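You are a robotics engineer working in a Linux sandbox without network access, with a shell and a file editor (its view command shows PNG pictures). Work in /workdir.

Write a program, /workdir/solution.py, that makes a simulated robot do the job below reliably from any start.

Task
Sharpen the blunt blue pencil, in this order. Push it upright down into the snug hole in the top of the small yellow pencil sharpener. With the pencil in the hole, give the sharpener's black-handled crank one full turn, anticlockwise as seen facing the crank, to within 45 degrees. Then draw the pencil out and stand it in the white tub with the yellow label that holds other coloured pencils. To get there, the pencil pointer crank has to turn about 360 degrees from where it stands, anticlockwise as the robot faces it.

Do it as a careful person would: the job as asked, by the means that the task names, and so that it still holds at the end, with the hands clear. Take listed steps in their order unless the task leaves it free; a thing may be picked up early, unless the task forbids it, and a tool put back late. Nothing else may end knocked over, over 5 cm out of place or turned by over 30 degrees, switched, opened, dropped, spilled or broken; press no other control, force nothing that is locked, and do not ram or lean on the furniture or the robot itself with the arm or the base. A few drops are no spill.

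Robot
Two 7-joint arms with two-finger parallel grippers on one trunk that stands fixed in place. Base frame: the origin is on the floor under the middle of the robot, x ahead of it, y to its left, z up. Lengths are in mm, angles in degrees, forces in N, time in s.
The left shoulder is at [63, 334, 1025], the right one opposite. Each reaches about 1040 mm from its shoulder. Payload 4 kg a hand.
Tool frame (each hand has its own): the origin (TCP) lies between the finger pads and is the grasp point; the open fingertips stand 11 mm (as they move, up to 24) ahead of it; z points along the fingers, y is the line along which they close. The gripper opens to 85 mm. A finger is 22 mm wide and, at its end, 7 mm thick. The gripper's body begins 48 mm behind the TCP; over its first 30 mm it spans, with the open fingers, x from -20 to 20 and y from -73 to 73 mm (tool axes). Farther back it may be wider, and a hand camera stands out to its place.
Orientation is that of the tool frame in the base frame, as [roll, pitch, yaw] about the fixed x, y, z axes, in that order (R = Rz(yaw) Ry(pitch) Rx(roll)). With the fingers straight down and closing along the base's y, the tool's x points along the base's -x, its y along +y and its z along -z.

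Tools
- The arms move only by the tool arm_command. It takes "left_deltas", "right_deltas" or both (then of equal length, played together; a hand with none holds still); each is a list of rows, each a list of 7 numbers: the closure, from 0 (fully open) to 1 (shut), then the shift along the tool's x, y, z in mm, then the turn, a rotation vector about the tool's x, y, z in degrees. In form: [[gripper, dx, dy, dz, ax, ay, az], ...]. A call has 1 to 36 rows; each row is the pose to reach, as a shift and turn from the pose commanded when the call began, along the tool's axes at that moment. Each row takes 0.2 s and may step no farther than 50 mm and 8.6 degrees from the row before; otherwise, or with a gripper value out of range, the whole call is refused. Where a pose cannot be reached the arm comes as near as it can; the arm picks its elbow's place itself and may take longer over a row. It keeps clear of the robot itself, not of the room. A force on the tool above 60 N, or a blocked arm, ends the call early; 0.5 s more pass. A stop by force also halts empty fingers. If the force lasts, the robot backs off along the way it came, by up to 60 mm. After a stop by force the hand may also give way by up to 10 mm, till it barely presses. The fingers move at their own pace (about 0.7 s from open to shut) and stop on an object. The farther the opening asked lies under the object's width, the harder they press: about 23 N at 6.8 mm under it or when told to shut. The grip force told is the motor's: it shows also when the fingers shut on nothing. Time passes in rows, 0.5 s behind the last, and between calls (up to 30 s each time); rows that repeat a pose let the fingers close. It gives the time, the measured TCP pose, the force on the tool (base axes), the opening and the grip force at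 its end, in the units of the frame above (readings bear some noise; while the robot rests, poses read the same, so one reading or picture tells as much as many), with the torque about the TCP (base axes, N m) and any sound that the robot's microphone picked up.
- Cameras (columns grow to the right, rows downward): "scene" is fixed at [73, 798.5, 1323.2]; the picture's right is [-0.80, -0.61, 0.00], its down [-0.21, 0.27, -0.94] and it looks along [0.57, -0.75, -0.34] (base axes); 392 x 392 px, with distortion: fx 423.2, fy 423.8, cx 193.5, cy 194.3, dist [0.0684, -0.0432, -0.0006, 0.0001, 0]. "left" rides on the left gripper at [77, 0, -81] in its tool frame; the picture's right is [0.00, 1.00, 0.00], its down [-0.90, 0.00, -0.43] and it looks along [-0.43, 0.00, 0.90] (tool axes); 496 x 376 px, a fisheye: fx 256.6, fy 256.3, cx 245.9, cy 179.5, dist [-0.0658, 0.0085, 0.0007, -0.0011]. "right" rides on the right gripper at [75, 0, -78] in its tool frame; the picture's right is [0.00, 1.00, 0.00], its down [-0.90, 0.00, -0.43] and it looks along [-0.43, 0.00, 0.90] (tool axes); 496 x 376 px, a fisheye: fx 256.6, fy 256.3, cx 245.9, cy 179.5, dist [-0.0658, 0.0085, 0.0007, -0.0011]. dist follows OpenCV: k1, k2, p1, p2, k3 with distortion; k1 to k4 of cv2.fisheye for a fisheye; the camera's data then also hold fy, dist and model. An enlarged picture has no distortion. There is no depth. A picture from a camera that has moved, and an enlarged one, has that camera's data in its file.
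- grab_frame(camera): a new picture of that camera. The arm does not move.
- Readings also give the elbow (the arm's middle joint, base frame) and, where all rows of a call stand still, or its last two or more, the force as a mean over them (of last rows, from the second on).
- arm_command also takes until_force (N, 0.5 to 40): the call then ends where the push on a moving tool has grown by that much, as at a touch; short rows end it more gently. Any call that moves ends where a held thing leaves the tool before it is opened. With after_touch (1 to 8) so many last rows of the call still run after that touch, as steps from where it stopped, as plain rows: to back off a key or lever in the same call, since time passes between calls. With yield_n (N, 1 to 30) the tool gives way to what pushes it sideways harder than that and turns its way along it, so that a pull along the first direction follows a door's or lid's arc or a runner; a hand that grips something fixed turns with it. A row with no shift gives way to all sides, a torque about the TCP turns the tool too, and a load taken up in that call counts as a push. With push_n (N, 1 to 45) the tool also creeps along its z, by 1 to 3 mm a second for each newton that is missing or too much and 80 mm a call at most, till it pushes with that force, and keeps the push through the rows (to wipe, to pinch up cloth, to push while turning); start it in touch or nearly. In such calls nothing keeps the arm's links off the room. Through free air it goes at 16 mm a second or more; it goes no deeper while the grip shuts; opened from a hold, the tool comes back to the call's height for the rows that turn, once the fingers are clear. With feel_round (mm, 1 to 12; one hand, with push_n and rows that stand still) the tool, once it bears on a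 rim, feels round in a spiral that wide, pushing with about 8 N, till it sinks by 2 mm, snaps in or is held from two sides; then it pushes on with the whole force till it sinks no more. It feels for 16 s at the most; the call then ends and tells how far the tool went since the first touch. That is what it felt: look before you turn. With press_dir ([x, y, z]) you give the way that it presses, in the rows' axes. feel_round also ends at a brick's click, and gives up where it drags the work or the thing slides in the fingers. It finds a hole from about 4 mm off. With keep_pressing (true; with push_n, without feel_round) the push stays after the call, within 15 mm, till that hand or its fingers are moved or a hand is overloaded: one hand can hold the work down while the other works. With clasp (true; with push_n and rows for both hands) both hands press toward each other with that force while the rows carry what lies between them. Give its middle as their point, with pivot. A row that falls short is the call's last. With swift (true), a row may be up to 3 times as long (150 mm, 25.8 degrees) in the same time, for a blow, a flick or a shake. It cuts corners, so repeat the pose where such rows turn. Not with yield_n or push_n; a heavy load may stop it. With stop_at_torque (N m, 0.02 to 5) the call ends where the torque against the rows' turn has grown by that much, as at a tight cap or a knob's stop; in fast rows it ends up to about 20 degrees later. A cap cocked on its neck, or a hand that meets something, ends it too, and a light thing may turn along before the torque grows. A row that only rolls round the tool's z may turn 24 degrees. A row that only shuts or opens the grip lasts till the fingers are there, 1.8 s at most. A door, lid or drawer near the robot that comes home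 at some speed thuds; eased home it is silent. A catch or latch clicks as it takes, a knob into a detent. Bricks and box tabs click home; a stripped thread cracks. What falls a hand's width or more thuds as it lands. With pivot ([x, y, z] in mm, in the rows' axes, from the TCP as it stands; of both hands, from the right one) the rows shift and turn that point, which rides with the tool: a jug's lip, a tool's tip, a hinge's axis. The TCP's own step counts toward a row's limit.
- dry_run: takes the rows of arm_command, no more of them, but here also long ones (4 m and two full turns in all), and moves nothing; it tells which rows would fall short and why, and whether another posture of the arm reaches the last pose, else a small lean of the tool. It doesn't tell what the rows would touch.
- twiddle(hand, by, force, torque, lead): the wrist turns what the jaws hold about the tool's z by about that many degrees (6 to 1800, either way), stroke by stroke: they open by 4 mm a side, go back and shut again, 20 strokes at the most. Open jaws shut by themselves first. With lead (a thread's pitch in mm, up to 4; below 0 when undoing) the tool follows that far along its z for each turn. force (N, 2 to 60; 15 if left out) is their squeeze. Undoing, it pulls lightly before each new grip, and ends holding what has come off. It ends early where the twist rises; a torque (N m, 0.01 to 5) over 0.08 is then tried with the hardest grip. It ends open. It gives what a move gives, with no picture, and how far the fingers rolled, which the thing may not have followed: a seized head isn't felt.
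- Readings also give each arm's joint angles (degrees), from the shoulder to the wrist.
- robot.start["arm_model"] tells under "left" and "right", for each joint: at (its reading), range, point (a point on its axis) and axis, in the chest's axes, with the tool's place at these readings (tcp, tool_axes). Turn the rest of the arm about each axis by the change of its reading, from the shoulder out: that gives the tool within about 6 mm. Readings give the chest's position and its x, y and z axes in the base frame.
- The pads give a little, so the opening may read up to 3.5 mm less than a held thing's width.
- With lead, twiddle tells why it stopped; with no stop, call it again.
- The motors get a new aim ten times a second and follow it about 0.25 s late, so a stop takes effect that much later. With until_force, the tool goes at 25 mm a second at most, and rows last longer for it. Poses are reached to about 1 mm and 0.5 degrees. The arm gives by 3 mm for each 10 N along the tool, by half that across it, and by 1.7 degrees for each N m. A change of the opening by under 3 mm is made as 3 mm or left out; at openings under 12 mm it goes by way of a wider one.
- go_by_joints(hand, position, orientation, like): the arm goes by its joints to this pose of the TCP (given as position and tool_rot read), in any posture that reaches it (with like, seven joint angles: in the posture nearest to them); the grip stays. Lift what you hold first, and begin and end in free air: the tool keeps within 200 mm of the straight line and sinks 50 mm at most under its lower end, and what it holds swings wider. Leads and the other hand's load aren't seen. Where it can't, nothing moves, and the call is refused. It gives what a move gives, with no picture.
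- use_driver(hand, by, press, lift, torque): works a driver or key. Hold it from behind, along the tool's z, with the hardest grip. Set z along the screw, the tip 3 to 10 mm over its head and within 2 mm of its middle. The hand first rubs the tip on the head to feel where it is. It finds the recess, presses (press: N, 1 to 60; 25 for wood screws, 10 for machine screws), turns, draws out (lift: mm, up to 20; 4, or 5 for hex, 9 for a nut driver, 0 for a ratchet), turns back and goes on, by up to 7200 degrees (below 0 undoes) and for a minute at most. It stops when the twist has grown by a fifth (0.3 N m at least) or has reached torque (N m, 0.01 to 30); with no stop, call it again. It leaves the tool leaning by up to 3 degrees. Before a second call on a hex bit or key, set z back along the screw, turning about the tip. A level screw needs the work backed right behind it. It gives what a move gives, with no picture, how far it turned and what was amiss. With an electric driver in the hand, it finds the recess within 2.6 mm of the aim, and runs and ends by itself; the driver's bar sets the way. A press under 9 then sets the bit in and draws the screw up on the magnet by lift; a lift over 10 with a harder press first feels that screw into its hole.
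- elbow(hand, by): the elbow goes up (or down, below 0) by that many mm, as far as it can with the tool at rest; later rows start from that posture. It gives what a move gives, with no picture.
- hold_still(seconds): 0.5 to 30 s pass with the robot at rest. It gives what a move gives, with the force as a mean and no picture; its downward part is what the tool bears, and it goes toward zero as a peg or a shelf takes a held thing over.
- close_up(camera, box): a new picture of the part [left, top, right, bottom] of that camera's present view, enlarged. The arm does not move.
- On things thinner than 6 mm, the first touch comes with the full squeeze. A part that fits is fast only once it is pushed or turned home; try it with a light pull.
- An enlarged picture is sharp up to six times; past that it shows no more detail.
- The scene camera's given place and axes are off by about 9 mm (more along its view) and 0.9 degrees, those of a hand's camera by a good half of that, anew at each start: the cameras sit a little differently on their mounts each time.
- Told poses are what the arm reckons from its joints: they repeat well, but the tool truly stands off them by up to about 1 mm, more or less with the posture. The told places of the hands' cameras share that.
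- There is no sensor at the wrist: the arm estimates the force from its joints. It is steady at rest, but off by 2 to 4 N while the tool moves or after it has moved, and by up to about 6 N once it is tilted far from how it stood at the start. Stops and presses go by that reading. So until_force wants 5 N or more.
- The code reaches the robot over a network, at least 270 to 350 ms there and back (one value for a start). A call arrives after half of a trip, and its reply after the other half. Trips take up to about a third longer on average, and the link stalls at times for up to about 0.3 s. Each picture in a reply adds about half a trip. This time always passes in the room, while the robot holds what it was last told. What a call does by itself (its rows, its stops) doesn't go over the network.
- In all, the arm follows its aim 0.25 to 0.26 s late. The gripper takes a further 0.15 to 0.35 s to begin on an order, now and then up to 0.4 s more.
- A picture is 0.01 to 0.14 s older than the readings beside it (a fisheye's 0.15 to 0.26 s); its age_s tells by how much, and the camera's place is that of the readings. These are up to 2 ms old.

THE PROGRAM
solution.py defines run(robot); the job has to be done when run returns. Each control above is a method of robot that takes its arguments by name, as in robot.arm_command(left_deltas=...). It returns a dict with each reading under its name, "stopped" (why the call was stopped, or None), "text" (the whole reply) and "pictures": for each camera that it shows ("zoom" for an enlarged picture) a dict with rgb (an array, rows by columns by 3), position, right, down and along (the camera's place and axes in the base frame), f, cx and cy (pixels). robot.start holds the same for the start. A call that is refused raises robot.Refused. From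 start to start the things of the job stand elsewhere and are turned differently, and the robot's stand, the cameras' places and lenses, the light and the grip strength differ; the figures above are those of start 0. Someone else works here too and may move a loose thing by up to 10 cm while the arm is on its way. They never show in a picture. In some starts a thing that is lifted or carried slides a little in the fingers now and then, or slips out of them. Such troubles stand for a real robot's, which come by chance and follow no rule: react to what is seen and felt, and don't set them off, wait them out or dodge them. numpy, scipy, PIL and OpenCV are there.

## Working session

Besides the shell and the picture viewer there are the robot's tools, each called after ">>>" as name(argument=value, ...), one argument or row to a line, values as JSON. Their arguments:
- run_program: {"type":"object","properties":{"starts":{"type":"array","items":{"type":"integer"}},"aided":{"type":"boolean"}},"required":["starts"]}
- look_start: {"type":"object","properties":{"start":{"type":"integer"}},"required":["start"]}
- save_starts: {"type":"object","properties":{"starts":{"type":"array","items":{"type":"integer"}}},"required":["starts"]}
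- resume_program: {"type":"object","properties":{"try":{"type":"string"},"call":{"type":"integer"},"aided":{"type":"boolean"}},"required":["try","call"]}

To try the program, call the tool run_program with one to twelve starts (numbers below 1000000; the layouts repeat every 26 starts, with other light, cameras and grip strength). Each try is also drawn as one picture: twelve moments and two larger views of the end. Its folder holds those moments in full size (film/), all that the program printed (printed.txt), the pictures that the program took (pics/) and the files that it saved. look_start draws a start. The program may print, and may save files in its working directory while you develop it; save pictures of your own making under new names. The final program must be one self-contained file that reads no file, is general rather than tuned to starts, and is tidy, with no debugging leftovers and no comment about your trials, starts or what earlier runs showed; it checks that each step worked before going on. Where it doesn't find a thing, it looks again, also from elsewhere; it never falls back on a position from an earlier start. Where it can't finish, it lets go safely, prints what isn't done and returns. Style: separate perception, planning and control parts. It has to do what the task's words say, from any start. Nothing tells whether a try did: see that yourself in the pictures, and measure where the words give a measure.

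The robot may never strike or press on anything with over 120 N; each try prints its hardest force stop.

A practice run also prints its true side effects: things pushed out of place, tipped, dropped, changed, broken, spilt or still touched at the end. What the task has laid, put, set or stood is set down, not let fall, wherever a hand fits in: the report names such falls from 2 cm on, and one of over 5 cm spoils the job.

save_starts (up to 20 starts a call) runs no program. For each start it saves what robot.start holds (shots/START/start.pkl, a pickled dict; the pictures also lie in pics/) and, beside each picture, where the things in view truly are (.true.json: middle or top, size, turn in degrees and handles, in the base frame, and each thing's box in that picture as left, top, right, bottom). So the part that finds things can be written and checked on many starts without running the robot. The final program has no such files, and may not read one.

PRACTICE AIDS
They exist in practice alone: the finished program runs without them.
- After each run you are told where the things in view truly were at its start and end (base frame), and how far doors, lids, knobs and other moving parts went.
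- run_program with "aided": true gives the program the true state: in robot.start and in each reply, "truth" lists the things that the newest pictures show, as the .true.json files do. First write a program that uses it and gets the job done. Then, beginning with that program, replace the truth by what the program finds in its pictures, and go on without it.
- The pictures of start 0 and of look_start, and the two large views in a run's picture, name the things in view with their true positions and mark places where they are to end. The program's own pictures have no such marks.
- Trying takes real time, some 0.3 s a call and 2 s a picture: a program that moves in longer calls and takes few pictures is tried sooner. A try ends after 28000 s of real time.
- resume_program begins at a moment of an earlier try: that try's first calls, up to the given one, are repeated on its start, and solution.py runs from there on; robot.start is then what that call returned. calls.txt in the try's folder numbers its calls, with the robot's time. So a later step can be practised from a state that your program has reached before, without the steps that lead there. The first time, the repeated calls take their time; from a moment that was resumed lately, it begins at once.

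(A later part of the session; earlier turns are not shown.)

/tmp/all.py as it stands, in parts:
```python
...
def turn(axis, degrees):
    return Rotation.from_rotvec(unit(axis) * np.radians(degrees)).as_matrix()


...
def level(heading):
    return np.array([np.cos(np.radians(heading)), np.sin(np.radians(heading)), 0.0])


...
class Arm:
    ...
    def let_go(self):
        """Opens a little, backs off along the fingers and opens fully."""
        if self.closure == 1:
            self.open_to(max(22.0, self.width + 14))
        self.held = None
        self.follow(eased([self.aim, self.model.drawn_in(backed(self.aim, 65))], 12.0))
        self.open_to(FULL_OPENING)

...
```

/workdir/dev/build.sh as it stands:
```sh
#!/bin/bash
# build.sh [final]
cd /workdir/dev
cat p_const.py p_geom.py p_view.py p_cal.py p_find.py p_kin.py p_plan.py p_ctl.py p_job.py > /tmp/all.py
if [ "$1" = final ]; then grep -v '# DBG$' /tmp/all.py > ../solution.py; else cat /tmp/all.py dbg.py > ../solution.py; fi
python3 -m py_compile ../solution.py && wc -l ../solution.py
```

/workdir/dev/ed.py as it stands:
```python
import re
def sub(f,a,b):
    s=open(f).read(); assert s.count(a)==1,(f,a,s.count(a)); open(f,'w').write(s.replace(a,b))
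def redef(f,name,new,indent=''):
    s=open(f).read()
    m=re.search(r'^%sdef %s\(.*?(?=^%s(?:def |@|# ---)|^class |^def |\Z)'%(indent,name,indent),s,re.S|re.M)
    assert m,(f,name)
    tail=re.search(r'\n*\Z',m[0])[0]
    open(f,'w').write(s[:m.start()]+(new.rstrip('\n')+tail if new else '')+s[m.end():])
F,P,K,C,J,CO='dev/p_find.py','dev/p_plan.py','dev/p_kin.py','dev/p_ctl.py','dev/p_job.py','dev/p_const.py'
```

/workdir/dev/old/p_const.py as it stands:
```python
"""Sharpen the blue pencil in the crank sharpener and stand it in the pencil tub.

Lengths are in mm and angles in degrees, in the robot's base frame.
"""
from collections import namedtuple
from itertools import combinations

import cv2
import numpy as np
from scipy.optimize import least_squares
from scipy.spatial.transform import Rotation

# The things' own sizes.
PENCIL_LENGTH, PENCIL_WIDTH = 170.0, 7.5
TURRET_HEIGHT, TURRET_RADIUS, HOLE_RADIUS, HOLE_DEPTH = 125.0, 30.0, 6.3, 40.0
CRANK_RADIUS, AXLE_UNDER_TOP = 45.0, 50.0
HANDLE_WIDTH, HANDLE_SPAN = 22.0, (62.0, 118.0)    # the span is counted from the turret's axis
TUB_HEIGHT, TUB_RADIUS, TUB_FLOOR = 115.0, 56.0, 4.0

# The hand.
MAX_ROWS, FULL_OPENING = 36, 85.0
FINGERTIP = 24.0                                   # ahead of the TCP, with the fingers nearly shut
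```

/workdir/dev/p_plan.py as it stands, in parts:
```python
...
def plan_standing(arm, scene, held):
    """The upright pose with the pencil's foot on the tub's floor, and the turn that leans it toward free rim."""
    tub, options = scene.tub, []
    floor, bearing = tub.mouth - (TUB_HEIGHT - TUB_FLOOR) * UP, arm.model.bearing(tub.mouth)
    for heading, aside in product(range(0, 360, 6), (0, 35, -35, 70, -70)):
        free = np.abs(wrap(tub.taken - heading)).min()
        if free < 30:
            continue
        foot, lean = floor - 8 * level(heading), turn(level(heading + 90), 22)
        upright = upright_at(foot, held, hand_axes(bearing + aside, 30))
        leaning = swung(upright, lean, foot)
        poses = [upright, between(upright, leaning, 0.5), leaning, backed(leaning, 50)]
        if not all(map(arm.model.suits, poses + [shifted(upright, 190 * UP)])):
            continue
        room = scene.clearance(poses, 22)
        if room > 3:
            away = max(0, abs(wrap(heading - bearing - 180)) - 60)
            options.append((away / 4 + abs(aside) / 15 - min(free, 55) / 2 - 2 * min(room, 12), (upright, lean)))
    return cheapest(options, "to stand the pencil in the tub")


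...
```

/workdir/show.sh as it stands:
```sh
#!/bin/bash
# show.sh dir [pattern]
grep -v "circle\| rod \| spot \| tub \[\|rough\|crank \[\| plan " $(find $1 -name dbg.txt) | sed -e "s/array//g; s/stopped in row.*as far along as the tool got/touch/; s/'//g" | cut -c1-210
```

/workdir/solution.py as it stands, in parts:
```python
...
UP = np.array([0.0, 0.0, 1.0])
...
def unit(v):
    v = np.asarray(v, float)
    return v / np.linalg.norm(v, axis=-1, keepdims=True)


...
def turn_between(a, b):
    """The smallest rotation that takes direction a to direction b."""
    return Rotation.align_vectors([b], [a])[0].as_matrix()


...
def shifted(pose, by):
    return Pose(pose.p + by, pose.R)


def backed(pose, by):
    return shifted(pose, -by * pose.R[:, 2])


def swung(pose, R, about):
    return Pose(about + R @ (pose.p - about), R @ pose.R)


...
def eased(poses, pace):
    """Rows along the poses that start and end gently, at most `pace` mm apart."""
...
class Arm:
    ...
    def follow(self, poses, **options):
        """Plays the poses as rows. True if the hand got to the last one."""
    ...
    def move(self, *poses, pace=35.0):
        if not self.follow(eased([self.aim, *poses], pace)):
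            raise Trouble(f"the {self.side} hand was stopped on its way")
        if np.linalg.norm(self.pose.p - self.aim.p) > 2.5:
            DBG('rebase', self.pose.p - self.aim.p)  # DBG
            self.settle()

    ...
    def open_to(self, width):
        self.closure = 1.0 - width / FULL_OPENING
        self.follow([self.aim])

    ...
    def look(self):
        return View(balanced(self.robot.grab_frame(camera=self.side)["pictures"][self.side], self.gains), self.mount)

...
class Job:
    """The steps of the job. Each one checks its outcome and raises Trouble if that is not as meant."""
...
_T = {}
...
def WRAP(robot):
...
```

>>> run_program(
  starts=[21,22,23,25,26,27,28,29,30,31,32,33],
  aided=true,
)

```text
start 21: the program ran to its end; ended at 528 s after 291 calls; force stops 0; side effects: none; picture: runs/018_start21/film.png
truly, at the start (base frame, mm): blunt pencil middle [700.0, 335.0, 783.0], turned -180.0 degrees; pencil pointer hole top [620.0, 0.0, 865.0], turned -180.0 degrees; pencil pointer crank middle [548.0, 0.0, 887.0], turned to 0.0 degrees (shut 0.0, open 360.0); colored pencil middle [556.0, -150.0, 868.0], turned 178.0 degrees; colored pencil middle [532.0, -228.0, 863.0], turned -32.0 degrees; colored pencil middle [573.0, -230.0, 861.0], turned 28.0 degrees; colored pencil middle [590.0, -215.0, 863.0], turned 58.0 degrees; pencil tub middle [554.0, -193.0, 838.0], turned -2.0 degrees
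truly, at the end (base frame, mm): blunt pencil middle [527.0, -182.0, 862.0], turned 98.0 degrees; pencil pointer hole top [620.0, 0.0, 865.0], turned -180.0 degrees; pencil pointer crank middle [548.0, 0.0, 887.0], turned to 360.0 degrees (shut 0.0, open 360.0); table pencils top [556.0, -193.0, 784.0], turned -2.0 degrees; colored pencil middle [534.0, -229.0, 863.0], turned -32.0 degrees; colored pencil middle [575.0, -230.0, 861.0], turned 28.0 degrees; colored pencil middle [591.0, -216.0, 863.0], turned 58.0 degrees; colored pencil middle [557.0, -150.0, 868.0], turned 178.0 degrees; pencil tub middle [556.0, -193.0, 838.0], turned -2.0 degrees
truly, parts that move: pencil pointer crank turns from 0 (shut) to 360 (open) degrees: 0 at the start, -0.4 to 360 on the way, 360 at the end; eyelet press lever turns from 0 (shut) to 65 (open) degrees: -0 at the start, -0 to -0 on the way, -0 at the end; eyelet press ram slides from 0 (shut) to 20 (open) mm: -0 at the start, -0 to -0 on the way, -0 at the end; seal embosser lever turns from 0 (shut) to 65 (open) degrees: -0 at the start, -0 to -0 on the way, -0 at the end
Trouble: the left hand was stopped on its way
Trouble: the left hand was stopped on its way
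The pencil is sharpened and stands in the tub.

start 22: the program ran to its end; ended at 333 s after 170 calls; force stops 0; side effects: none; picture: runs/018_start22/film.png
truly, at the start (base frame, mm): blunt pencil middle [750.0, 385.0, 783.0], turned 180.0 degrees; pencil pointer hole top [670.0, 50.0, 865.0], turned 180.0 degrees; pencil pointer crank middle [598.0, 50.0, 887.0], turned to 0.0 degrees (shut 0.0, open 360.0); table pencils top [651.0, -415.0, 784.0], turned 66.0 degrees
truly, at the end (base frame, mm): blunt pencil middle [626.0, -432.0, 862.0], turned 27.0 degrees; pencil pointer hole top [670.0, 50.0, 865.0], turned 180.0 degrees; pencil pointer crank middle [598.0, 49.0, 887.0], turned to 359.2 degrees (shut 0.0, open 360.0); table pencils top [653.0, -415.0, 784.0], turned 66.0 degrees; colored pencil middle [614.0, -397.0, 868.0], turned -114.0 degrees; colored pencil middle [687.0, -390.0, 863.0], turned 126.0 degrees; colored pencil middle [678.0, -449.0, 863.0], turned 36.0 degrees; colored pencil middle [695.0, -411.0, 861.0], turned 96.0 degrees; pencil tub middle [653.0, -415.0, 838.0], turned 66.0 degrees
truly, parts that move: pencil pointer crank turns from 0 (shut) to 360 (open) degrees: 0 at the start, -0.3 to 359.2 on the way, 359.2 at the end; eyelet press lever turns from 0 (shut) to 65 (open) degrees: -0 at the start, -0 to -0 on the way, -0 at the end; eyelet press ram slides from 0 (shut) to 20 (open) mm: -0 at the start, -0 to -0 on the way, -0 at the end; seal embosser lever turns from 0 (shut) to 65 (open) degrees: -0 at the start, -0 to -0 on the way, -0 at the end
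The pencil is sharpened and stands in the tub.

start 23: the program ran to its end; ended at 456 s after 243 calls; force stops 0; side effects: none; picture: runs/018_start23/film.png
truly, at the start (base frame, mm): blunt pencil middle [750.0, 385.0, 783.0], turned 180.0 degrees; pencil pointer hole top [670.0, 50.0, 865.0], turned 180.0 degrees; pencil pointer crank middle [598.0, 50.0, 887.0], turned to 0.0 degrees (shut 0.0, open 360.0); colored pencil middle [697.0, -172.0, 868.0], turned -43.0 degrees; colored pencil middle [713.0, -100.0, 863.0], turned -163.0 degrees; colored pencil middle [735.0, -100.0, 861.0], turned 167.0 degrees; pencil tub middle [726.0, -140.0, 838.0], turned 137.0 degrees; colored pencil middle [766.0, -128.0, 863.0], turned 107.0 degrees
truly, at the end (base frame, mm): blunt pencil middle [697.0, -137.0, 862.0], turned 160.0 degrees; pencil pointer hole top [670.0, 50.0, 865.0], turned 180.0 degrees; pencil pointer crank middle [598.0, 47.0, 887.0], turned to 355.3 degrees (shut 0.0, open 360.0); table pencils top [728.0, -140.0, 784.0], turned 138.0 degrees; colored pencil middle [699.0, -172.0, 868.0], turned -42.0 degrees; colored pencil middle [715.0, -100.0, 863.0], turned -162.0 degrees; pencil tub middle [728.0, -140.0, 838.0], turned 138.0 degrees; colored pencil middle [768.0, -128.0, 863.0], turned 108.0 degrees; colored pencil middle [737.0, -100.0, 861.0], turned 168.0 degrees
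truly, parts that move: pencil pointer crank turns from 0 (shut) to 360 (open) degrees: 0 at the start, -4.2 to 355.3 on the way, 355.3 at the end; eyelet press lever turns from 0 (shut) to 65 (open) degrees: -0 at the start, -0 to -0 on the way, -0 at the end; eyelet press ram slides from 0 (shut) to 20 (open) mm: -0 at the start, -0 to -0 on the way, -0 at the end; seal embosser lever turns from 0 (shut) to 65 (open) degrees: -0 at the start, -0 to -0 on the way, -0 at the end; seal embosser ram slides from 0 (shut) to 12 (open) mm: -0 at the start, -0 to -0 on the way, -0 at the end
Trouble: the left hand was stopped on its way
The pencil is sharpened and stands in the tub.

start 25: the program ran to its end; ended at 402 s after 219 calls; force stops 0; side effects: none; picture: runs/018_start25/film.png
truly, at the start (base frame, mm): blunt pencil middle [700.0, 335.0, 783.0], turned 180.0 degrees; pencil pointer hole top [620.0, 0.0, 865.0], turned 180.0 degrees; pencil pointer crank middle [548.0, 0.0, 887.0], turned to 0.0 degrees (shut 0.0, open 360.0)
truly, at the end (base frame, mm): blunt pencil middle [692.0, -141.0, 862.0], turned 108.0 degrees; pencil pointer hole top [620.0, 0.0, 865.0], turned 180.0 degrees; pencil pointer crank middle [548.0, 0.0, 887.0], turned to 360.1 degrees (shut 0.0, open 360.0); table pencils top [725.0, -144.0, 784.0], turned 144.0 degrees; colored pencil middle [700.0, -179.0, 868.0], turned -36.0 degrees; colored pencil middle [708.0, -106.0, 863.0], turned -156.0 degrees; pencil tub middle [725.0, -144.0, 838.0], turned 144.0 degrees; colored pencil middle [729.0, -103.0, 861.0], turned 174.0 degrees; colored pencil middle [763.0, -127.0, 863.0], turned 114.0 degrees
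truly, parts that move: pencil pointer crank turns from 0 (shut) to 360 (open) degrees: 0 at the start, 0 to 360.1 on the way, 360.1 at the end; eyelet press lever turns from 0 (shut) to 65 (open) degrees: -0 at the start, -0 to -0 on the way, -0 at the end; eyelet press ram slides from 0 (shut) to 20 (open) mm: -0 at the start, -0 to -0 on the way, -0 at the end; seal embosser lever turns from 0 (shut) to 65 (open) degrees: -0 at the start, -0 to -0 on the way, -0 at the end; seal embosser ram slides from 0 (shut) to 12 (open) mm: -0 at the start, -0 to -0 on the way, -0 at the end
Trouble: the left hand was stopped on its way
The pencil is sharpened and stands in the tub.

start 26: the program ran to its end; ended at 315 s after 172 calls; force stops 0; side effects: none; picture: runs/018_start26/film.png
truly, at the start (base frame, mm): blunt pencil middle [750.0, 335.0, 783.0], turned 180.0 degrees; pencil pointer hole top [670.0, 0.0, 865.0], turned 180.0 degrees; pencil pointer crank middle [598.0, 0.0, 887.0], turned to 0.0 degrees (shut 0.0, open 360.0); colored pencil middle [600.0, -95.0, 863.0], turned -134.0 degrees; colored pencil middle [620.0, -166.0, 868.0], turned -14.0 degrees; colored pencil middle [618.0, -84.0, 861.0], turned -164.0 degrees
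truly, at the end (base frame, mm): blunt pencil middle [601.0, -138.0, 863.0], turned 93.0 degrees; pencil pointer hole top [670.0, 0.0, 865.0], turned 180.0 degrees; pencil pointer crank middle [598.0, -2.0, 887.0], turned to 357.6 degrees (shut 0.0, open 360.0); table pencils top [630.0, -125.0, 784.0], turned 166.0 degrees; colored pencil middle [620.0, -167.0, 868.0], turned -14.0 degrees; colored pencil middle [600.0, -96.0, 863.0], turned -134.0 degrees; pencil tub middle [630.0, -125.0, 838.0], turned 166.0 degrees; colored pencil middle [618.0, -85.0, 861.0], turned -164.0 degrees; colored pencil middle [658.0, -94.0, 863.0], turned 137.0 degrees
truly, parts that move: pencil pointer crank turns from 0 (shut) to 360 (open) degrees: 0 at the start, -2.1 to 357.6 on the way, 357.6 at the end; eyelet press lever turns from 0 (shut) to 65 (open) degrees: -0 at the start, -0 to -0 on the way, -0 at the end; eyelet press ram slides from 0 (shut) to 20 (open) mm: -0 at the start, -0 to -0 on the way, -0 at the end; seal embosser lever turns from 0 (shut) to 65 (open) degrees: -0 at the start, -0 to -0 on the way, -0 at the end
The pencil is sharpened and stands in the tub.

start 27: the program ran to its end; ended at 313 s after 168 calls; force stops 0; side effects: none; picture: runs/018_start27/film.png
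truly, at the start (base frame, mm): blunt pencil middle [700.0, 335.0, 783.0], turned 180.0 degrees; pencil pointer hole top [620.0, 0.0, 865.0], turned 180.0 degrees; pencil pointer crank middle [548.0, 0.0, 887.0], turned to 0.0 degrees (shut 0.0, open 360.0); table pencils top [583.0, -476.0, 784.0], turned -6.0 degrees; colored pencil middle [587.0, -433.0, 868.0], turned 174.0 degrees; colored pencil middle [558.0, -510.0, 863.0], turned -36.0 degrees; pencil tub middle [583.0, -476.0, 838.0], turned -6.0 degrees; eyelet press lever middle [824.0, -61.0, 1026.0], turned to -0.0 degrees (shut 0.0, open 65.0)
truly, at the end (base frame, mm): blunt pencil middle [557.0, -457.0, 862.0], turned -86.0 degrees; pencil pointer hole top [620.0, 0.0, 865.0], turned 180.0 degrees; pencil pointer crank middle [548.0, 0.0, 887.0], turned to 361.2 degrees (shut 0.0, open 360.0); table pencils top [582.0, -477.0, 784.0], turned -6.0 degrees; colored pencil middle [587.0, -434.0, 868.0], turned 174.0 degrees; colored pencil middle [557.0, -511.0, 863.0], turned -36.0 degrees; colored pencil middle [616.0, -502.0, 863.0], turned 54.0 degrees; colored pencil middle [599.0, -515.0, 861.0], turned 24.0 degrees; pencil tub middle [582.0, -477.0, 838.0], turned -6.0 degrees
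truly, parts that move: pencil pointer crank turns from 0 (shut) to 360 (open) degrees: 0 at the start, 0 to 361.2 on the way, 361.2 at the end; eyelet press lever turns from 0 (shut) to 65 (open) degrees: -0 at the start, -0 to -0 on the way, -0 at the end; eyelet press ram slides from 0 (shut) to 20 (open) mm: -0 at the start, -0 to -0 on the way, -0 at the end; seal embosser lever turns from 0 (shut) to 65 (open) degrees: -0 at the start, -0 to -0 on the way, -0 at the end
The pencil is sharpened and stands in the tub.

start 28: the program ran to its end; ended at 346 s after 173 calls; force stops 0; side effects: none; picture: runs/018_start28/film.png
truly, at the start (base frame, mm): blunt pencil middle [750.0, 335.0, 783.0], turned 180.0 degrees; pencil pointer hole top [670.0, 0.0, 865.0], turned 180.0 degrees; pencil pointer crank middle [598.0, 0.0, 887.0], turned to 0.0 degrees (shut 0.0, open 360.0); table pencils top [615.0, -466.0, 784.0], turned 15.0 degrees
truly, at the end (base frame, mm): blunt pencil middle [583.0, -472.0, 862.0], turned 22.0 degrees; pencil pointer hole top [670.0, 0.0, 865.0], turned 180.0 degrees; pencil pointer crank middle [598.0, -1.0, 887.0], turned to 358.4 degrees (shut 0.0, open 360.0); table pencils top [615.0, -466.0, 784.0], turned 15.0 degrees; colored pencil middle [604.0, -424.0, 868.0], turned -165.0 degrees; colored pencil middle [604.0, -506.0, 863.0], turned -15.0 degrees; colored pencil middle [656.0, -477.0, 863.0], turned 75.0 degrees; colored pencil middle [644.0, -495.0, 861.0], turned 45.0 degrees; pencil tub middle [615.0, -466.0, 838.0], turned 15.0 degrees
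truly, parts that move: pencil pointer crank turns from 0 (shut) to 360 (open) degrees: 0 at the start, -1.8 to 358.4 on the way, 358.4 at the end; eyelet press lever turns from 0 (shut) to 65 (open) degrees: -0 at the start, -0 to -0 on the way, -0 at the end; eyelet press ram slides from 0 (shut) to 20 (open) mm: -0 at the start, -0 to -0 on the way, -0 at the end; seal embosser lever turns from 0 (shut) to 65 (open) degrees: -0 at the start, -0 to -0 on the way, -0 at the end
The pencil is sharpened and stands in the tub.

start 29: the program ran to its end; ended at 320 s after 172 calls; force stops 0; side effects: none; picture: runs/018_start29/film.png
truly, at the start (base frame, mm): blunt pencil middle [750.0, 385.0, 783.0], turned 180.0 degrees; pencil pointer hole top [670.0, 50.0, 865.0], turned 180.0 degrees; pencil pointer crank middle [598.0, 50.0, 887.0], turned to 0.0 degrees (shut 0.0, open 360.0); table pencils top [646.0, -446.0, 784.0], turned 90.0 degrees; colored pencil middle [603.0, -446.0, 868.0], turned -90.0 degrees; colored pencil middle [667.0, -410.0, 863.0], turned 150.0 degrees
truly, at the end (base frame, mm): blunt pencil middle [639.0, -436.0, 853.0], turned -25.0 degrees; pencil pointer hole top [670.0, 50.0, 865.0], turned 180.0 degrees; pencil pointer crank middle [598.0, 48.0, 887.0], turned to 357.3 degrees (shut 0.0, open 360.0); table pencils top [647.0, -448.0, 784.0], turned 90.0 degrees; colored pencil middle [604.0, -448.0, 868.0], turned -90.0 degrees; colored pencil middle [668.0, -411.0, 863.0], turned 150.0 degrees; colored pencil middle [683.0, -427.0, 861.0], turned 120.0 degrees; colored pencil middle [684.0, -468.0, 863.0], turned 60.0 degrees; pencil tub middle [647.0, -448.0, 838.0], turned 90.0 degrees
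truly, parts that move: pencil pointer crank turns from 0 (shut) to 360 (open) degrees: 0 at the start, -3.3 to 357.3 on the way, 357.3 at the end; eyelet press lever turns from 0 (shut) to 65 (open) degrees: -0 at the start, -0 to -0 on the way, -0 at the end; eyelet press ram slides from 0 (shut) to 20 (open) mm: -0 at the start, -0 to -0 on the way, -0 at the end; seal embosser lever turns from 0 (shut) to 65 (open) degrees: -0 at the start, -0 to -0 on the way, -0 at the end
The pencil is sharpened and stands in the tub.

start 30: the program ran to its end; ended at 321 s after 172 calls; force stops 0; side effects: none; picture: runs/018_start30/film.png
truly, at the start (base frame, mm): blunt pencil middle [750.0, 335.0, 783.0], turned 180.0 degrees; pencil pointer hole top [670.0, 0.0, 865.0], turned 180.0 degrees; pencil pointer crank middle [598.0, 0.0, 887.0], turned to 0.0 degrees (shut 0.0, open 360.0); table pencils top [698.0, -492.0, 784.0], turned -101.0 degrees
truly, at the end (base frame, mm): blunt pencil middle [688.0, -461.0, 863.0], turned 16.0 degrees; pencil pointer hole top [670.0, 0.0, 865.0], turned 180.0 degrees; pencil pointer crank middle [598.0, 0.0, 887.0], turned to 360.1 degrees (shut 0.0, open 360.0); table pencils top [697.0, -492.0, 784.0], turned -101.0 degrees; colored pencil middle [665.0, -465.0, 863.0], turned -131.0 degrees; colored pencil middle [658.0, -506.0, 861.0], turned -71.0 degrees; colored pencil middle [669.0, -524.0, 863.0], turned -41.0 degrees; colored pencil middle [739.0, -501.0, 868.0], turned 79.0 degrees; pencil tub middle [697.0, -492.0, 838.0], turned -101.0 degrees
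truly, parts that move: pencil pointer crank turns from 0 (shut) to 360 (open) degrees: 0 at the start, -0.5 to 360.1 on the way, 360.1 at the end; eyelet press lever turns from 0 (shut) to 65 (open) degrees: -0 at the start, -0 to -0 on the way, -0 at the end; eyelet press ram slides from 0 (shut) to 20 (open) mm: -0 at the start, -0 to -0 on the way, -0 at the end; seal embosser lever turns from 0 (shut) to 65 (open) degrees: -0 at the start, -0 to -0 on the way, -0 at the end
The pencil is sharpened and stands in the tub.

start 31: the program ran to its end; ended at 413 s after 219 calls; force stops 0; side effects: none; picture: runs/018_start31/film.png
truly, at the start (base frame, mm): blunt pencil middle [750.0, 285.0, 783.0], turned 180.0 degrees; pencil pointer hole top [670.0, -50.0, 865.0], turned 180.0 degrees; pencil pointer crank middle [598.0, -50.0, 887.0], turned to 0.0 degrees (shut 0.0, open 360.0); table pencils top [661.0, -415.0, 784.0], turned 56.0 degrees; colored pencil middle [625.0, -391.0, 868.0], turned -124.0 degrees
truly, at the end (base frame, mm): blunt pencil middle [635.0, -429.0, 862.0], turned -89.0 degrees; pencil pointer hole top [670.0, -50.0, 865.0], turned 180.0 degrees; pencil pointer crank middle [598.0, -50.0, 887.0], turned to 360.4 degrees (shut 0.0, open 360.0); table pencils top [663.0, -415.0, 784.0], turned 56.0 degrees; colored pencil middle [628.0, -391.0, 868.0], turned -124.0 degrees; colored pencil middle [681.0, -453.0, 863.0], turned 26.0 degrees; colored pencil middle [701.0, -397.0, 863.0], turned 116.0 degrees; colored pencil middle [704.0, -418.0, 861.0], turned 86.0 degrees; pencil tub middle [663.0, -415.0, 838.0], turned 56.0 degrees
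truly, parts that move: pencil pointer crank turns from 0 (shut) to 360 (open) degrees: 0 at the start, 0 to 360.4 on the way, 360.4 at the end; eyelet press lever turns from 0 (shut) to 65 (open) degrees: -0 at the start, -0 to -0 on the way, -0 at the end; eyelet press ram slides from 0 (shut) to 20 (open) mm: -0 at the start, -0 to -0 on the way, -0 at the end; seal embosser lever turns from 0 (shut) to 65 (open) degrees: -0 at the start, -0 to -0 on the way, -0 at the end
Trouble: the left hand was stopped on its way
The pencil is sharpened and stands in the tub.

start 32: the program ran to its end; ended at 541 s after 300 calls; force stops 0; side effects: none; picture: runs/018_start32/film.png
truly, at the start (base frame, mm): blunt pencil middle [750.0, 335.0, 783.0], turned 180.0 degrees; pencil pointer hole top [670.0, 0.0, 865.0], turned 180.0 degrees; pencil pointer crank middle [598.0, 0.0, 887.0], turned to 0.0 degrees (shut 0.0, open 360.0); table pencils top [687.0, -289.0, 784.0], turned 82.0 degrees; colored pencil middle [644.0, -283.0, 868.0], turned -98.0 degrees; colored pencil middle [713.0, -256.0, 863.0], turned 142.0 degrees; colored pencil middle [725.0, -274.0, 861.0], turned 112.0 degrees; pencil tub middle [687.0, -289.0, 838.0], turned 82.0 degrees; colored pencil middle [720.0, -315.0, 863.0], turned 52.0 degrees
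truly, at the end (base frame, mm): blunt pencil middle [676.0, -299.0, 853.0], turned 30.0 degrees; pencil pointer hole top [670.0, 0.0, 865.0], turned 180.0 degrees; pencil pointer crank middle [598.0, -2.0, 887.0], turned to 357.1 degrees (shut 0.0, open 360.0); table pencils top [689.0, -289.0, 784.0], turned 82.0 degrees; colored pencil middle [646.0, -282.0, 868.0], turned -98.0 degrees; colored pencil middle [721.0, -314.0, 863.0], turned 52.0 degrees; colored pencil middle [715.0, -256.0, 863.0], turned 142.0 degrees; colored pencil middle [727.0, -273.0, 861.0], turned 112.0 degrees; pencil tub middle [689.0, -289.0, 838.0], turned 82.0 degrees
truly, parts that move: pencil pointer crank turns from 0 (shut) to 360 (open) degrees: 0 at the start, -3.2 to 357.1 on the way, 357.1 at the end; eyelet press lever turns from 0 (shut) to 65 (open) degrees: -0 at the start, -0 to -0 on the way, -0 at the end; eyelet press ram slides from 0 (shut) to 20 (open) mm: -0 at the start, -0 to -0 on the way, -0 at the end; seal embosser lever turns from 0 (shut) to 65 (open) degrees: -0 at the start, -0 to -0 on the way, -0 at the end
Trouble: the left hand was stopped on its way
Trouble: the left hand was stopped on its way
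The pencil is sharpened and stands in the tub.

start 33: the program ran to its end; ended at 366 s after 189 calls; force stops 0; side effects: none; picture: runs/018_start33/film.png
truly, at the start (base frame, mm): blunt pencil middle [700.0, 385.0, 783.0], turned 180.0 degrees; pencil pointer hole top [620.0, 50.0, 865.0], turned 180.0 degrees; pencil pointer crank middle [548.0, 50.0, 887.0], turned to 0.0 degrees (shut 0.0, open 360.0); colored pencil middle [575.0, -97.0, 868.0], turned -129.0 degrees; colored pencil middle [624.0, -163.0, 863.0], turned 21.0 degrees; colored pencil middle [648.0, -109.0, 863.0], turned 111.0 degrees; colored pencil middle [650.0, -131.0, 861.0], turned 81.0 degrees; pencil tub middle [609.0, -124.0, 838.0], turned 51.0 degrees; eyelet press lever middle [824.0, -11.0, 1026.0], turned to -0.0 degrees (shut 0.0, open 65.0)
truly, at the end (base frame, mm): blunt pencil middle [588.0, -144.0, 862.0], turned 58.0 degrees; pencil pointer hole top [620.0, 50.0, 865.0], turned 180.0 degrees; pencil pointer crank middle [548.0, 49.0, 887.0], turned to 358.5 degrees (shut 0.0, open 360.0); table pencils top [611.0, -123.0, 784.0], turned 51.0 degrees; colored pencil middle [626.0, -162.0, 863.0], turned 21.0 degrees; colored pencil middle [577.0, -96.0, 868.0], turned -129.0 degrees; colored pencil middle [652.0, -130.0, 861.0], turned 81.0 degrees; colored pencil middle [650.0, -108.0, 863.0], turned 111.0 degrees; pencil tub middle [611.0, -123.0, 838.0], turned 51.0 degrees
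truly, parts that move: pencil pointer crank turns from 0 (shut) to 360 (open) degrees: 0 at the start, -1.4 to 358.5 on the way, 358.5 at the end; eyelet press lever turns from 0 (shut) to 65 (open) degrees: -0 at the start, -0 to -0 on the way, -0 at the end; eyelet press ram slides from 0 (shut) to 20 (open) mm: -0 at the start, -0 to -0 on the way, -0 at the end; seal embosser lever turns from 0 (shut) to 65 (open) degrees: -0 at the start, -0 to -0 on the way, -0 at the end
The pencil is sharpened and stands in the tub.
```

```bash
cd /workdir; ls runs/018_start29 runs/018_start29/*/ | head -20; for s in 21 22 23 25 26 27 28 29 30 31 32 33; do echo == $s; ./show.sh runs/018_start$s | grep "Trouble\|pinched N\|LYING\|dry\|left the\|rebase\|FLOOR\| standing\|hover" | cut -c1-190 | awk '!(/dry/ && c++>2)'; done
```

```text
runs/018_start29:
calls.txt
dbg.txt
film
film.png
pics
printed.txt
solution.py

runs/018_start29/film/:
00_0s.png
01_24s.png
02_48s.png
03_73s.png
04_90s.png
05_110s.png
06_129s.png
07_156s.png
08_193s.png
09_228s.png
== 21
  101.8 LYING Rod(a=([700.1 , 249.22, 783.76]), b=([700.66, 419.22, 783.76])) | true {centre: [700.0, 335.0, 783.0], tilt: 90, foot_top_z: [780.0, 787.0]}
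  121.1 pinched None
  148.7 LYING Rod(a=([629.31, 199.57, 783.76]), b=([628.27, 369.57, 783.76])) | true {centre: [629.0, 285.0, 783.0], tilt: 90, foot_top_z: [780.0, 787.0]}
  176.5 stop left stopped in row 4 (left hand): the held thing left the tool; the commanded pose is now the measured one [635.3 283.4 941. ] [-0.2, -0.9, 0.1]
  177.8 Trouble: the left hand was stopped on its way
  231.2 LYING Rod(a=([671.59, 196.24, 783.76]), b=([662.94, 366.02, 783.76])) | true {centre: [667.0, 282.0, 783.0], tilt: 90, foot_top_z: [778.0, 789.0]}
  261.7 stop left stopped in row 24 (left hand): the held thing left the tool; the commanded pose is now the measured one [ 639.   173.5 1013.4] [-0.4, 2.6, -0.7]
  263.1 Trouble: the left hand was stopped on its way
  312.3 LYING Rod(a=([840.65, 161.54, 783.76]), b=([671.44, 145.15, 783.76])) | true {centre: [755.0, 154.0, 783.0], tilt: 90, foot_top_z: [778.0, 789.0]}
  345.6 JOINTS at hover [ -0.6  24.8 -14.1 100.7 -76.9  38.6 -71. ]
  461.7 rebase [ 1.37 -0.21  2.09]
  485.5 standing [ 559.28 -196.5   784.01] [-0.34  0.15  0.93] [ 0.47 -0.16 -0.87]
  505.3 FLOOR True -0.51 | true {centre: [559.0, -197.0, 869.0], tilt: 0, foot_top_z: [784.0, 954.0]}
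== 22
  102.4 LYING Rod(a=([747.98, 300.23, 784.18]), b=([747.97, 470.23, 784.18])) | true {centre: [750.0, 385.0, 783.0], tilt: 90, foot_top_z: [780.0, 787.0]}
  140.0 JOINTS at hover [ -18.9   51.5  -27.1  104.3 -107.    60.2  -18. ]
  284.5 standing [ 656.18 -410.57  784.43] [-0.3  -0.22  0.93] [ 0.44  0.23 -0.87]
  307.5 FLOOR True -1.63 | true {centre: [654.0, -411.0, 869.0], tilt: 0, foot_top_z: [784.0, 954.0]}
== 23
  103.5 LYING Rod(a=([751.25, 299.52, 783.13]), b=([751.95, 469.52, 783.13])) | true {centre: [750.0, 385.0, 783.0], tilt: 90, foot_top_z: [780.0, 787.0]}
  123.4 pinched None
  150.9 LYING Rod(a=([706.47, 370.7 , 783.13]), b=([709.66, 540.67, 783.13])) | true {centre: [707.0, 456.0, 783.0], tilt: 90, foot_top_z: [780.0, 787.0]}
  175.8 stop left stopped in row 7 (left hand): the held thing left the tool; the commanded pose is now the measured one [706.1 462.8 920.1] [1.5, 1.7, -0.6]
  177.2 Trouble: the left hand was stopped on its way
  230.5 LYING Rod(a=([722.1 , 366.49, 783.13]), b=([727.03, 536.42, 783.13])) | true {centre: [723.0, 452.0, 783.0], tilt: 90, foot_top_z: [780.0, 787.0]}
  267.6 JOINTS at hover [ -20.3   52.7  -29.5  104.2 -106.1   58.9  -16.7]
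  409.0 standing [ 735.04 -146.22  783.38] [-0.37  0.08  0.93] [ 0.47 -0.16 -0.87]
  429.0 FLOOR True 2.32 | true {centre: [734.0, -146.0, 869.0], tilt: 0, foot_top_z: [784.0, 954.0]}
== 25
  106.1 LYING Rod(a=([700.35, 248.  , 783.49]), b=([700.55, 418.  , 783.49])) | true {centre: [700.0, 335.0, 783.0], tilt: 90, foot_top_z: [780.0, 787.0]}
  136.0 stop left stopped in row 18 (left hand): the held thing left the tool; the commanded pose is now the measured one [660.8 224.  993.9] [-1.0, 1.2, -1.7]
  137.3 Trouble: the left hand was stopped on its way
  185.4 LYING Rod(a=([744.37, 166.71, 783.49]), b=([578.16, 202.42, 783.49])) | true {centre: [662.0, 185.0, 783.0], tilt: 90, foot_top_z: [778.0, 789.0]}
  218.5 JOINTS at hover [ -21.8   53.5  -40.7  114.  -116.9   52.9   -1.4]
  355.7 standing [ 729.6  -144.49  783.74] [-0.37  0.08  0.93] [ 0.31  0.39 -0.87]
  375.5 FLOOR True 1.17 | true {centre: [730.0, -143.0, 869.0], tilt: 0, foot_top_z: [784.0, 954.0]}
== 26
   98.9 LYING Rod(a=([749.7 , 249.82, 783.59]), b=([750.01, 419.82, 783.59])) | true {centre: [750.0, 335.0, 783.0], tilt: 90, foot_top_z: [780.0, 787.0]}
  135.0 JOINTS at hover [ -16.2   53.6  -32.7  104.5 -112.7   55.3  -11.7]
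  268.3 standing [ 635.71 -123.39  783.84] [-0.36 -0.12  0.93] [-0.    0.5  -0.87]
  287.8 FLOOR True -0.44 | true {centre: [636.0, -121.0, 869.0], tilt: 0, foot_top_z: [784.0, 954.0]}
== 27
   95.3 LYING Rod(a=([700.61, 249.38, 783.6 ]), b=([700.84, 419.38, 783.6 ])) | true {centre: [700.0, 335.0, 783.0], tilt: 90, foot_top_z: [780.0, 787.0]}
  130.8 JOINTS at hover [ -13.7   48.8  -27.3  114.1 -117.1   62.4   -7.6]
  264.9 standing [ 588.33 -478.13  783.85] [-0.32  0.19  0.93] [ 0.04 -0.5  -0.87]
  286.6 FLOOR True 3.06 | true {centre: [591.0, -478.0, 869.0], tilt: 0, foot_top_z: [784.0, 954.0]}
== 28
  117.6 LYING Rod(a=([749.98, 250.71, 784.14]), b=([750.05, 420.71, 784.14])) | true {centre: [750.0, 335.0, 783.0], tilt: 90, foot_top_z: [780.0, 787.0]}
  155.0 JOINTS at hover [ -19.5   55.5  -38.8  104.2 -111.6   50.3  -10.1]
  297.3 standing [ 620.31 -465.38  784.39] [-0.37 -0.08  0.93] [ 0.47  0.18 -0.87]
  320.4 FLOOR True -0.49 | true {centre: [621.0, -465.0, 869.0], tilt: 1, foot_top_z: [784.0, 954.0]}
== 29
  108.0 LYING Rod(a=([750.2 , 300.14, 782.81]), b=([749.12, 470.13, 782.81])) | true {centre: [750.0, 385.0, 783.0], tilt: 90, foot_top_z: [780.0, 787.0]}
  143.7 JOINTS at hover [ -20.4   52.4  -29.1  104.5 -105.8   59.2  -16.8]
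  155.0 rebase [-2.4  -0.07 -0.92]
  278.0 standing [ 649.48 -455.22  783.06] [-0.19  0.32  0.93] [ 0.35 -0.36 -0.87]
  300.1 FLOOR True 1.94 | true {centre: [650.0, -455.0, 869.0], tilt: 0, foot_top_z: [784.0, 954.0]}
== 30
   98.8 LYING Rod(a=([749.16, 249.54, 784.05]), b=([749.44, 419.54, 784.05])) | true {centre: [750.0, 335.0, 783.0], tilt: 90, foot_top_z: [780.0, 787.0]}
  135.0 JOINTS at hover [ -19.7   55.7  -38.8  104.  -111.6   50.7  -10. ]
  139.3 rebase [ 0.81 -0.34 -2.38]
  175.6 rebase [ 1.2  2.  -2.1]
  273.9 standing [ 696.66 -499.17  784.3 ] [0.04 0.37 0.93] [ 0.49 -0.12 -0.87]
  296.5 FLOOR True -0.2 | true {centre: [696.0, -499.0, 869.0], tilt: 0, foot_top_z: [784.0, 954.0]}
== 31
   98.1 LYING Rod(a=([750.85, 198.94, 783.  ]), b=([750.71, 368.94, 783.  ])) | true {centre: [750.0, 285.0, 783.0], tilt: 90, foot_top_z: [780.0, 787.0]}
  123.3 stop left stopped in row 7 (left hand): the held thing left the tool; the commanded pose is now the measured one [745.7 291.1 909.8] [-1.1, 1.5, 0.9]
  124.7 Trouble: the left hand was stopped on its way
  185.5 LYING Rod(a=([745.21, 199.25, 783.  ]), b=([745.46, 369.25, 783.  ])) | true {centre: [745.0, 285.0, 783.0], tilt: 90, foot_top_z: [778.0, 789.0]}
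  222.2 JOINTS at hover [ -22.    65.6  -56.5  102.  -117.8   35.3    5.4]
  369.0 standing [ 668.08 -411.03  783.25] [-0.32 -0.19  0.93] [ 0.44  0.23 -0.87]
  390.9 FLOOR True 0.26 | true {centre: [666.0, -410.0, 869.0], tilt: 1, foot_top_z: [784.0, 954.0]}
== 32
  102.0 LYING Rod(a=([751.06, 249.7 , 783.2 ]), b=([751.24, 419.7 , 783.2 ])) | true {centre: [750.0, 335.0, 783.0], tilt: 90, foot_top_z: [780.0, 787.0]}
  130.8 stop left stopped in row 11 (left hand): the held thing left the tool; the commanded pose is now the measured one [685.4 278.  968.9] [-0.2, 3.1, -2.0]
  132.2 Trouble: the left hand was stopped on its way
  189.8 LYING Rod(a=([738.99, 197.01, 783.2 ]), b=([639.33, 334.73, 783.2 ])) | true {centre: [688.0, 266.0, 783.0], tilt: 90, foot_top_z: [780.0, 787.0]}
  208.5 pinched None
  235.0 LYING Rod(a=([647.63, 158.53, 783.2 ]), b=([549.55, 297.38, 783.2 ])) | true {centre: [598.0, 228.0, 783.0], tilt: 90, foot_top_z: [780.0, 787.0]}
  269.0 stop left stopped in row 10 (left hand): the held thing left the tool; the commanded pose is now the measured one [ 659.1   27.  1029.4] [-4.6, 4.3, -1.0]
  270.3 Trouble: the left hand was stopped on its way
  324.4 LYING Rod(a=([663.45,  54.15, 783.2 ]), b=([566.19, 193.58, 783.2 ])) | true {centre: [615.0, 123.0, 783.0], tilt: 90, foot_top_z: [780.0, 787.0]}
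  358.6 JOINTS at hover [-16.4  43.2 -34.3 101.2 -99.   37.3 -34.1]
  494.6 standing [ 688.11 -283.12  783.45] [-0.19 -0.32  0.93] [ 0.39  0.32 -0.87]
  515.5 FLOOR True -0.24 | true {centre: [688.0, -285.0, 869.0], tilt: 0, foot_top_z: [784.0, 954.0]}
== 33
  101.6 LYING Rod(a=([700.28, 299.41, 784.15]), b=([700.5 , 469.41, 784.15])) | true {centre: [700.0, 385.0, 783.0], tilt: 90, foot_top_z: [780.0, 787.0]}
  121.4 pinched None
  143.5 LYING Rod(a=([726.32, 343.72, 784.15]), b=([725.19, 513.72, 784.15])) | true {centre: [725.0, 429.0, 783.0], tilt: 90, foot_top_z: [780.0, 787.0]}
  180.5 JOINTS at hover [ -25.3   51.8  -35.4  113.5 -108.9   57.2   -8.4]
  322.6 standing [ 616.71 -120.92  784.4 ] [-0.3  -0.22  0.93] [ 0.28  0.41 -0.87]
  342.7 FLOOR True -1.3 | true {centre: [616.0, -123.0, 869.0], tilt: 1, foot_top_z: [784.0, 954.0]}
```

```bash
cd /workdir && tail -22 runs/018_start29/calls.txt; tail -12 runs/018_start29/dbg.txt | cut -c1-200; tail -22 runs/018_start32/calls.txt | head -14; grep "FLOOR\| standing\|width" runs/018_start32/dbg.txt | tail -3| cut -c1-200;  grep "width" runs/018_start*/dbg.txt | awk '{print $1,$2,$4}' | tr '\n' ';' | sed 's#runs/018_start##g; s#/dbg.txt##g'
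```

```text
151 278.0 s arm_command
152 278.5 s dry_run
153 285.5 s arm_command
154 285.8 s grab_frame
155 291.0 s arm_command
156 291.3 s grab_frame
157 295.4 s arm_command
158 298.8 s arm_command
159 300.1 s hold_still
160 300.3 s grab_frame
161 304.5 s arm_command
162 305.9 s arm_command
163 308.7 s arm_command
164 310.7 s arm_command
165 311.0 s dry_run
166 314.0 s arm_command
167 314.3 s grab_frame
168 315.1 s close_up
169 316.6 s hold_still
170 317.8 s hold_still
171 318.1 s dry_run
172 320.3 s arm_command
  272.0 width 7.3
  278.0 plan to stand the pencil in the tub 90 -48.48
  278.0 standing [ 649.48 -455.22  783.06] [-0.19  0.32  0.93] [ 0.35 -0.36 -0.87]
  285.5 stayed Spot(score=np.float32(1.3091843), at=array([ 647.19, -448.47,  894.06]))
  291.0 stayed Spot(score=np.float32(1.4443053), at=array([ 647.4 , -448.66,  894.06]))
  298.8 stop right stopped in row 13 (right hand): the force on the tool changed by as much as was asked; the commanded pose now lies on the row's line, as far along as the tool got [ 646.6 -452.2  94
  300.1 FLOOR True 1.94 | true {'centre': [650.0, -455.0, 869.0], 'tilt': 0, 'foot_top_z': [784.0, 954.0]}
  300.1 stayed Spot(score=np.float32(1.0973345), at=array([ 647.45, -445.41,  894.06]))
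  314.0 spot spot_tub 2.14 [ 648.64 -449.19  894.06]
  314.0 circle [ 646.89 -449.85  894.06] 58.27 0.93
  314.0 tub [ 646.89 -449.85  894.06] [ 27.  30.  33.  36.  60.  63.  66. 117. 120. 123. 126. 177. 180. 183. 327. 330. 333.] [117. 120. 123. 126.]
  314.0 TUB [ 646.89 -449.85  894.06] | true {'centre': [647.0, -448.0, 838.0], 'tilt': 0, 'foot_top_z': [780.0, 895.0]}
279 500.3 s arm_command
280 500.6 s grab_frame
281 506.0 s arm_command
282 506.3 s grab_frame
283 510.4 s arm_command
284 514.2 s arm_command
285 515.5 s hold_still
286 516.0 s grab_frame
287 520.3 s arm_command
288 522.1 s arm_command
289 524.9 s arm_command
290 526.8 s arm_command
291 527.1 s dry_run
292 530.3 s arm_command
  488.6 width 8.1
  494.6 standing [ 688.11 -283.12  783.45] [-0.19 -0.32  0.93] [ 0.39  0.32 -0.87]
  515.5 FLOOR True -0.24 | true {'centre': [688.0, -285.0, 869.0], 'tilt': 0, 'foot_top_z': [784.0, 954.0]}
21: 121.1 0.0;21: 168.9 8.1;21: 250.2 8.1;21: 330.6 8.1;21: 479.3 7.1;22: 122.4 8.0;22: 278.3 7.2;23: 123.4 0.0;23: 170.7 8.1;23: 250.2 8.1;23: 402.8 7.3;25: 125.7 7.9;25: 203.4 7.9;25: 349.6 7.2;26: 118.0 8.1;26: 262.3 6.8;27: 114.2 8.1;27: 258.9 8.1;28: 137.6 8.0;28: 291.1 6.7;29: 126.8 7.9;29: 272.0 7.3;30: 118.0 8.1;30: 267.9 8.1;31: 118.1 8.1;31: 205.0 8.1;31: 362.7 6.7;32: 122.0 8.1;32: 208.5 0.0;32: 253.3 8.1;32: 342.3 8.1;32: 488.6 8.1;33: 121.4 0.0;33: 163.1 8.0;33: 316.4 7.0;
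```

```bash
cd /workdir && cat > dev/x_release.py <<'E'

def run(robot):
    robot = WRAP(robot)
    job = Job(robot); arm = job.right; arm.closure = 1.0
    def T(w):
        arm.look(); t = _T['blunt pencil']; print(w, t['centre'], t['tilt'], t['foot_top_z'], _T['pencil tub']['centre'], arm.width, arm.reading['right_contact_force'])
    T('start')
    c = np.array(_T['blunt pencil']['centre'], float); foot = c - 85 * UP
    lean = turn_between(UP, unit(LEAN))
    EXPERIMENT
E
cat > dev/xb.sh <<'E'
#!/bin/bash
# xb.sh LEAN body-file
cd /workdir; dev/build.sh >/dev/null; python3 - "$1" "$2" <<'P'
import sys
s=open('dev/x_release.py').read().replace('LEAN',sys.argv[1]).replace('    EXPERIMENT\n',open(sys.argv[2]).read())
open('solution.py','a').write(s)
P
E
chmod +x dev/xb.sh; cat > /tmp/b1.py <<'E'
    arm.move(shifted(swung(arm.aim, lean, foot), 1.5 * UP), pace=6.0); T('leant')
    arm.open_to(22); T('opened')
    for k in range(3):
        arm.follow(eased([arm.aim, backed(arm.aim, 15)], 12.0)); T('back')
E
dev/xb.sh "[-0.19,0.32,0.93]" /tmp/b1.py
```

```text
(no output)
```

>>> resume_program(
  try="018_start29",
  call=160,
  aided=true,
)

```text
start 29: the program ran to its end; ended at 316 s after 14 calls; force stops 0; side effects: none; picture: runs/019_start29/film.png
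truly, at the start (base frame, mm): blunt pencil middle [750.0, 385.0, 783.0], turned 180.0 degrees; pencil pointer hole top [670.0, 50.0, 865.0], turned 180.0 degrees; pencil pointer crank middle [598.0, 50.0, 887.0], turned to 0.0 degrees (shut 0.0, open 360.0); table pencils top [646.0, -446.0, 784.0], turned 90.0 degrees; colored pencil middle [603.0, -446.0, 868.0], turned -90.0 degrees; colored pencil middle [667.0, -410.0, 863.0], turned 150.0 degrees
truly, at the end (base frame, mm): blunt pencil middle [630.0, -422.0, 861.0], turned -44.0 degrees; pencil pointer hole top [670.0, 50.0, 865.0], turned 180.0 degrees; pencil pointer crank middle [598.0, 48.0, 887.0], turned to 357.3 degrees (shut 0.0, open 360.0); table pencils top [647.0, -447.0, 784.0], turned 90.0 degrees; colored pencil middle [604.0, -448.0, 868.0], turned -90.0 degrees; colored pencil middle [668.0, -411.0, 863.0], turned 150.0 degrees; colored pencil middle [683.0, -427.0, 861.0], turned 120.0 degrees; pencil tub middle [647.0, -447.0, 838.0], turned 90.0 degrees; colored pencil middle [683.0, -468.0, 863.0], turned 60.0 degrees; finished tray middle [870.0, -300.0, 802.0], turned 180.0 degrees
truly, parts that move: pencil pointer crank turns from 0 (shut) to 360 (open) degrees: 0 at the start, -3.3 to 357.3 on the way, 357.3 at the end; eyelet press lever turns from 0 (shut) to 65 (open) degrees: -0 at the start, -0 to -0 on the way, -0 at the end; eyelet press ram slides from 0 (shut) to 20 (open) mm: -0 at the start, -0 to -0 on the way, -0 at the end; seal embosser lever turns from 0 (shut) to 65 (open) degrees: -0 at the start, -0 to -0 on the way, -0 at the end
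start [650.0, -455.0, 869.0] 0 [784.0, 954.0] [646.0, -446.0, 838.0] 6.9 [-2.3, 0.8, 0.0]
leant [635.0, -428.0, 864.0] 23 [784.0, 945.0] [647.0, -447.0, 838.0] 6.9 [-2.5, 0.9, -2.8]
opened [630.0, -422.0, 861.0] 27 [784.0, 939.0] [647.0, -447.0, 838.0] 22.1 [-2.4, 0.7, -2.9]
back [630.0, -422.0, 861.0] 27 [784.0, 939.0] [647.0, -447.0, 838.0] 22.1 [-2.0, 0.6, -2.8]
back [630.0, -422.0, 861.0] 27 [784.0, 939.0] [647.0, -447.0, 838.0] 22.1 [-2.4, -0.4, -3.9]
back [630.0, -422.0, 861.0] 27 [784.0, 939.0] [647.0, -447.0, 838.0] 22.1 [-1.8, -0.5, -4.8]
```

```bash
cd /workdir && cat > /tmp/b1.py <<'E'
    d = unit(np.array([-0.19, 0.32, 0])); R0 = arm.aim
    for off in (14,):
        arm.move(shifted(R0, 4 * UP), shifted(R0, 4 * UP + off * d), shifted(R0, off * d), pace=6.0); T('moved')
        lean = turn(np.cross(UP, d), 20)
        arm.move(shifted(swung(arm.aim, lean, foot + off * d), 1.5 * UP), pace=6.0); T('leant')
        arm.let_go(); T('let go')
E
dev/xb.sh "[-0.19,0.32,0.93]" /tmp/b1.py; python3 - <<'E'
exec(open('dev/ed.py').read())
sub(P,"floor - 8 * level(heading), turn(level(heading + 90), 22)","floor + 5 * level(heading), turn(level(heading + 90), 20)")
E
```

```text
(no output)
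```

>>> resume_program(
  try="018_start29",
  call=160,
  aided=true,
)

```text
start 29: the program ran to its end; ended at 317 s after 12 calls; force stops 0; side effects: none; picture: runs/020_start29/film.png
truly, at the start (base frame, mm): blunt pencil middle [750.0, 385.0, 783.0], turned 180.0 degrees; pencil pointer hole top [670.0, 50.0, 865.0], turned 180.0 degrees; pencil pointer crank middle [598.0, 50.0, 887.0], turned to 0.0 degrees (shut 0.0, open 360.0); table pencils top [646.0, -446.0, 784.0], turned 90.0 degrees; colored pencil middle [603.0, -446.0, 868.0], turned -90.0 degrees; colored pencil middle [667.0, -410.0, 863.0], turned 150.0 degrees
truly, at the end (base frame, mm): blunt pencil middle [627.0, -417.0, 865.0], turned -45.0 degrees; pencil pointer hole top [670.0, 50.0, 865.0], turned 180.0 degrees; pencil pointer crank middle [598.0, 48.0, 887.0], turned to 357.3 degrees (shut 0.0, open 360.0); table pencils top [647.0, -448.0, 784.0], turned 90.0 degrees; colored pencil middle [604.0, -448.0, 868.0], turned -90.0 degrees; colored pencil middle [668.0, -411.0, 863.0], turned 150.0 degrees; colored pencil middle [683.0, -427.0, 861.0], turned 120.0 degrees; pencil tub middle [647.0, -448.0, 838.0], turned 90.0 degrees; colored pencil middle [683.0, -468.0, 863.0], turned 60.0 degrees; finished tray middle [870.0, -300.0, 802.0], turned 180.0 degrees
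truly, parts that move: pencil pointer crank turns from 0 (shut) to 360 (open) degrees: 0 at the start, 0 to 357.3 on the way, 357.3 at the end
start [650.0, -455.0, 869.0] 0 [784.0, 954.0] [646.0, -446.0, 838.0] 6.9 [-2.3, 0.8, 0.0]
moved [642.0, -443.0, 869.0] 0 [784.0, 954.0] [646.0, -446.0, 838.0] 6.9 [-1.7, -0.4, 0.0]
leant [628.0, -419.0, 865.0] 21 [784.0, 946.0] [647.0, -448.0, 838.0] 6.9 [-2.1, 1.3, -3.4]
let go [627.0, -417.0, 865.0] 21 [784.0, 946.0] [647.0, -448.0, 838.0] 84.8 [-3.4, 1.2, -3.6]
```

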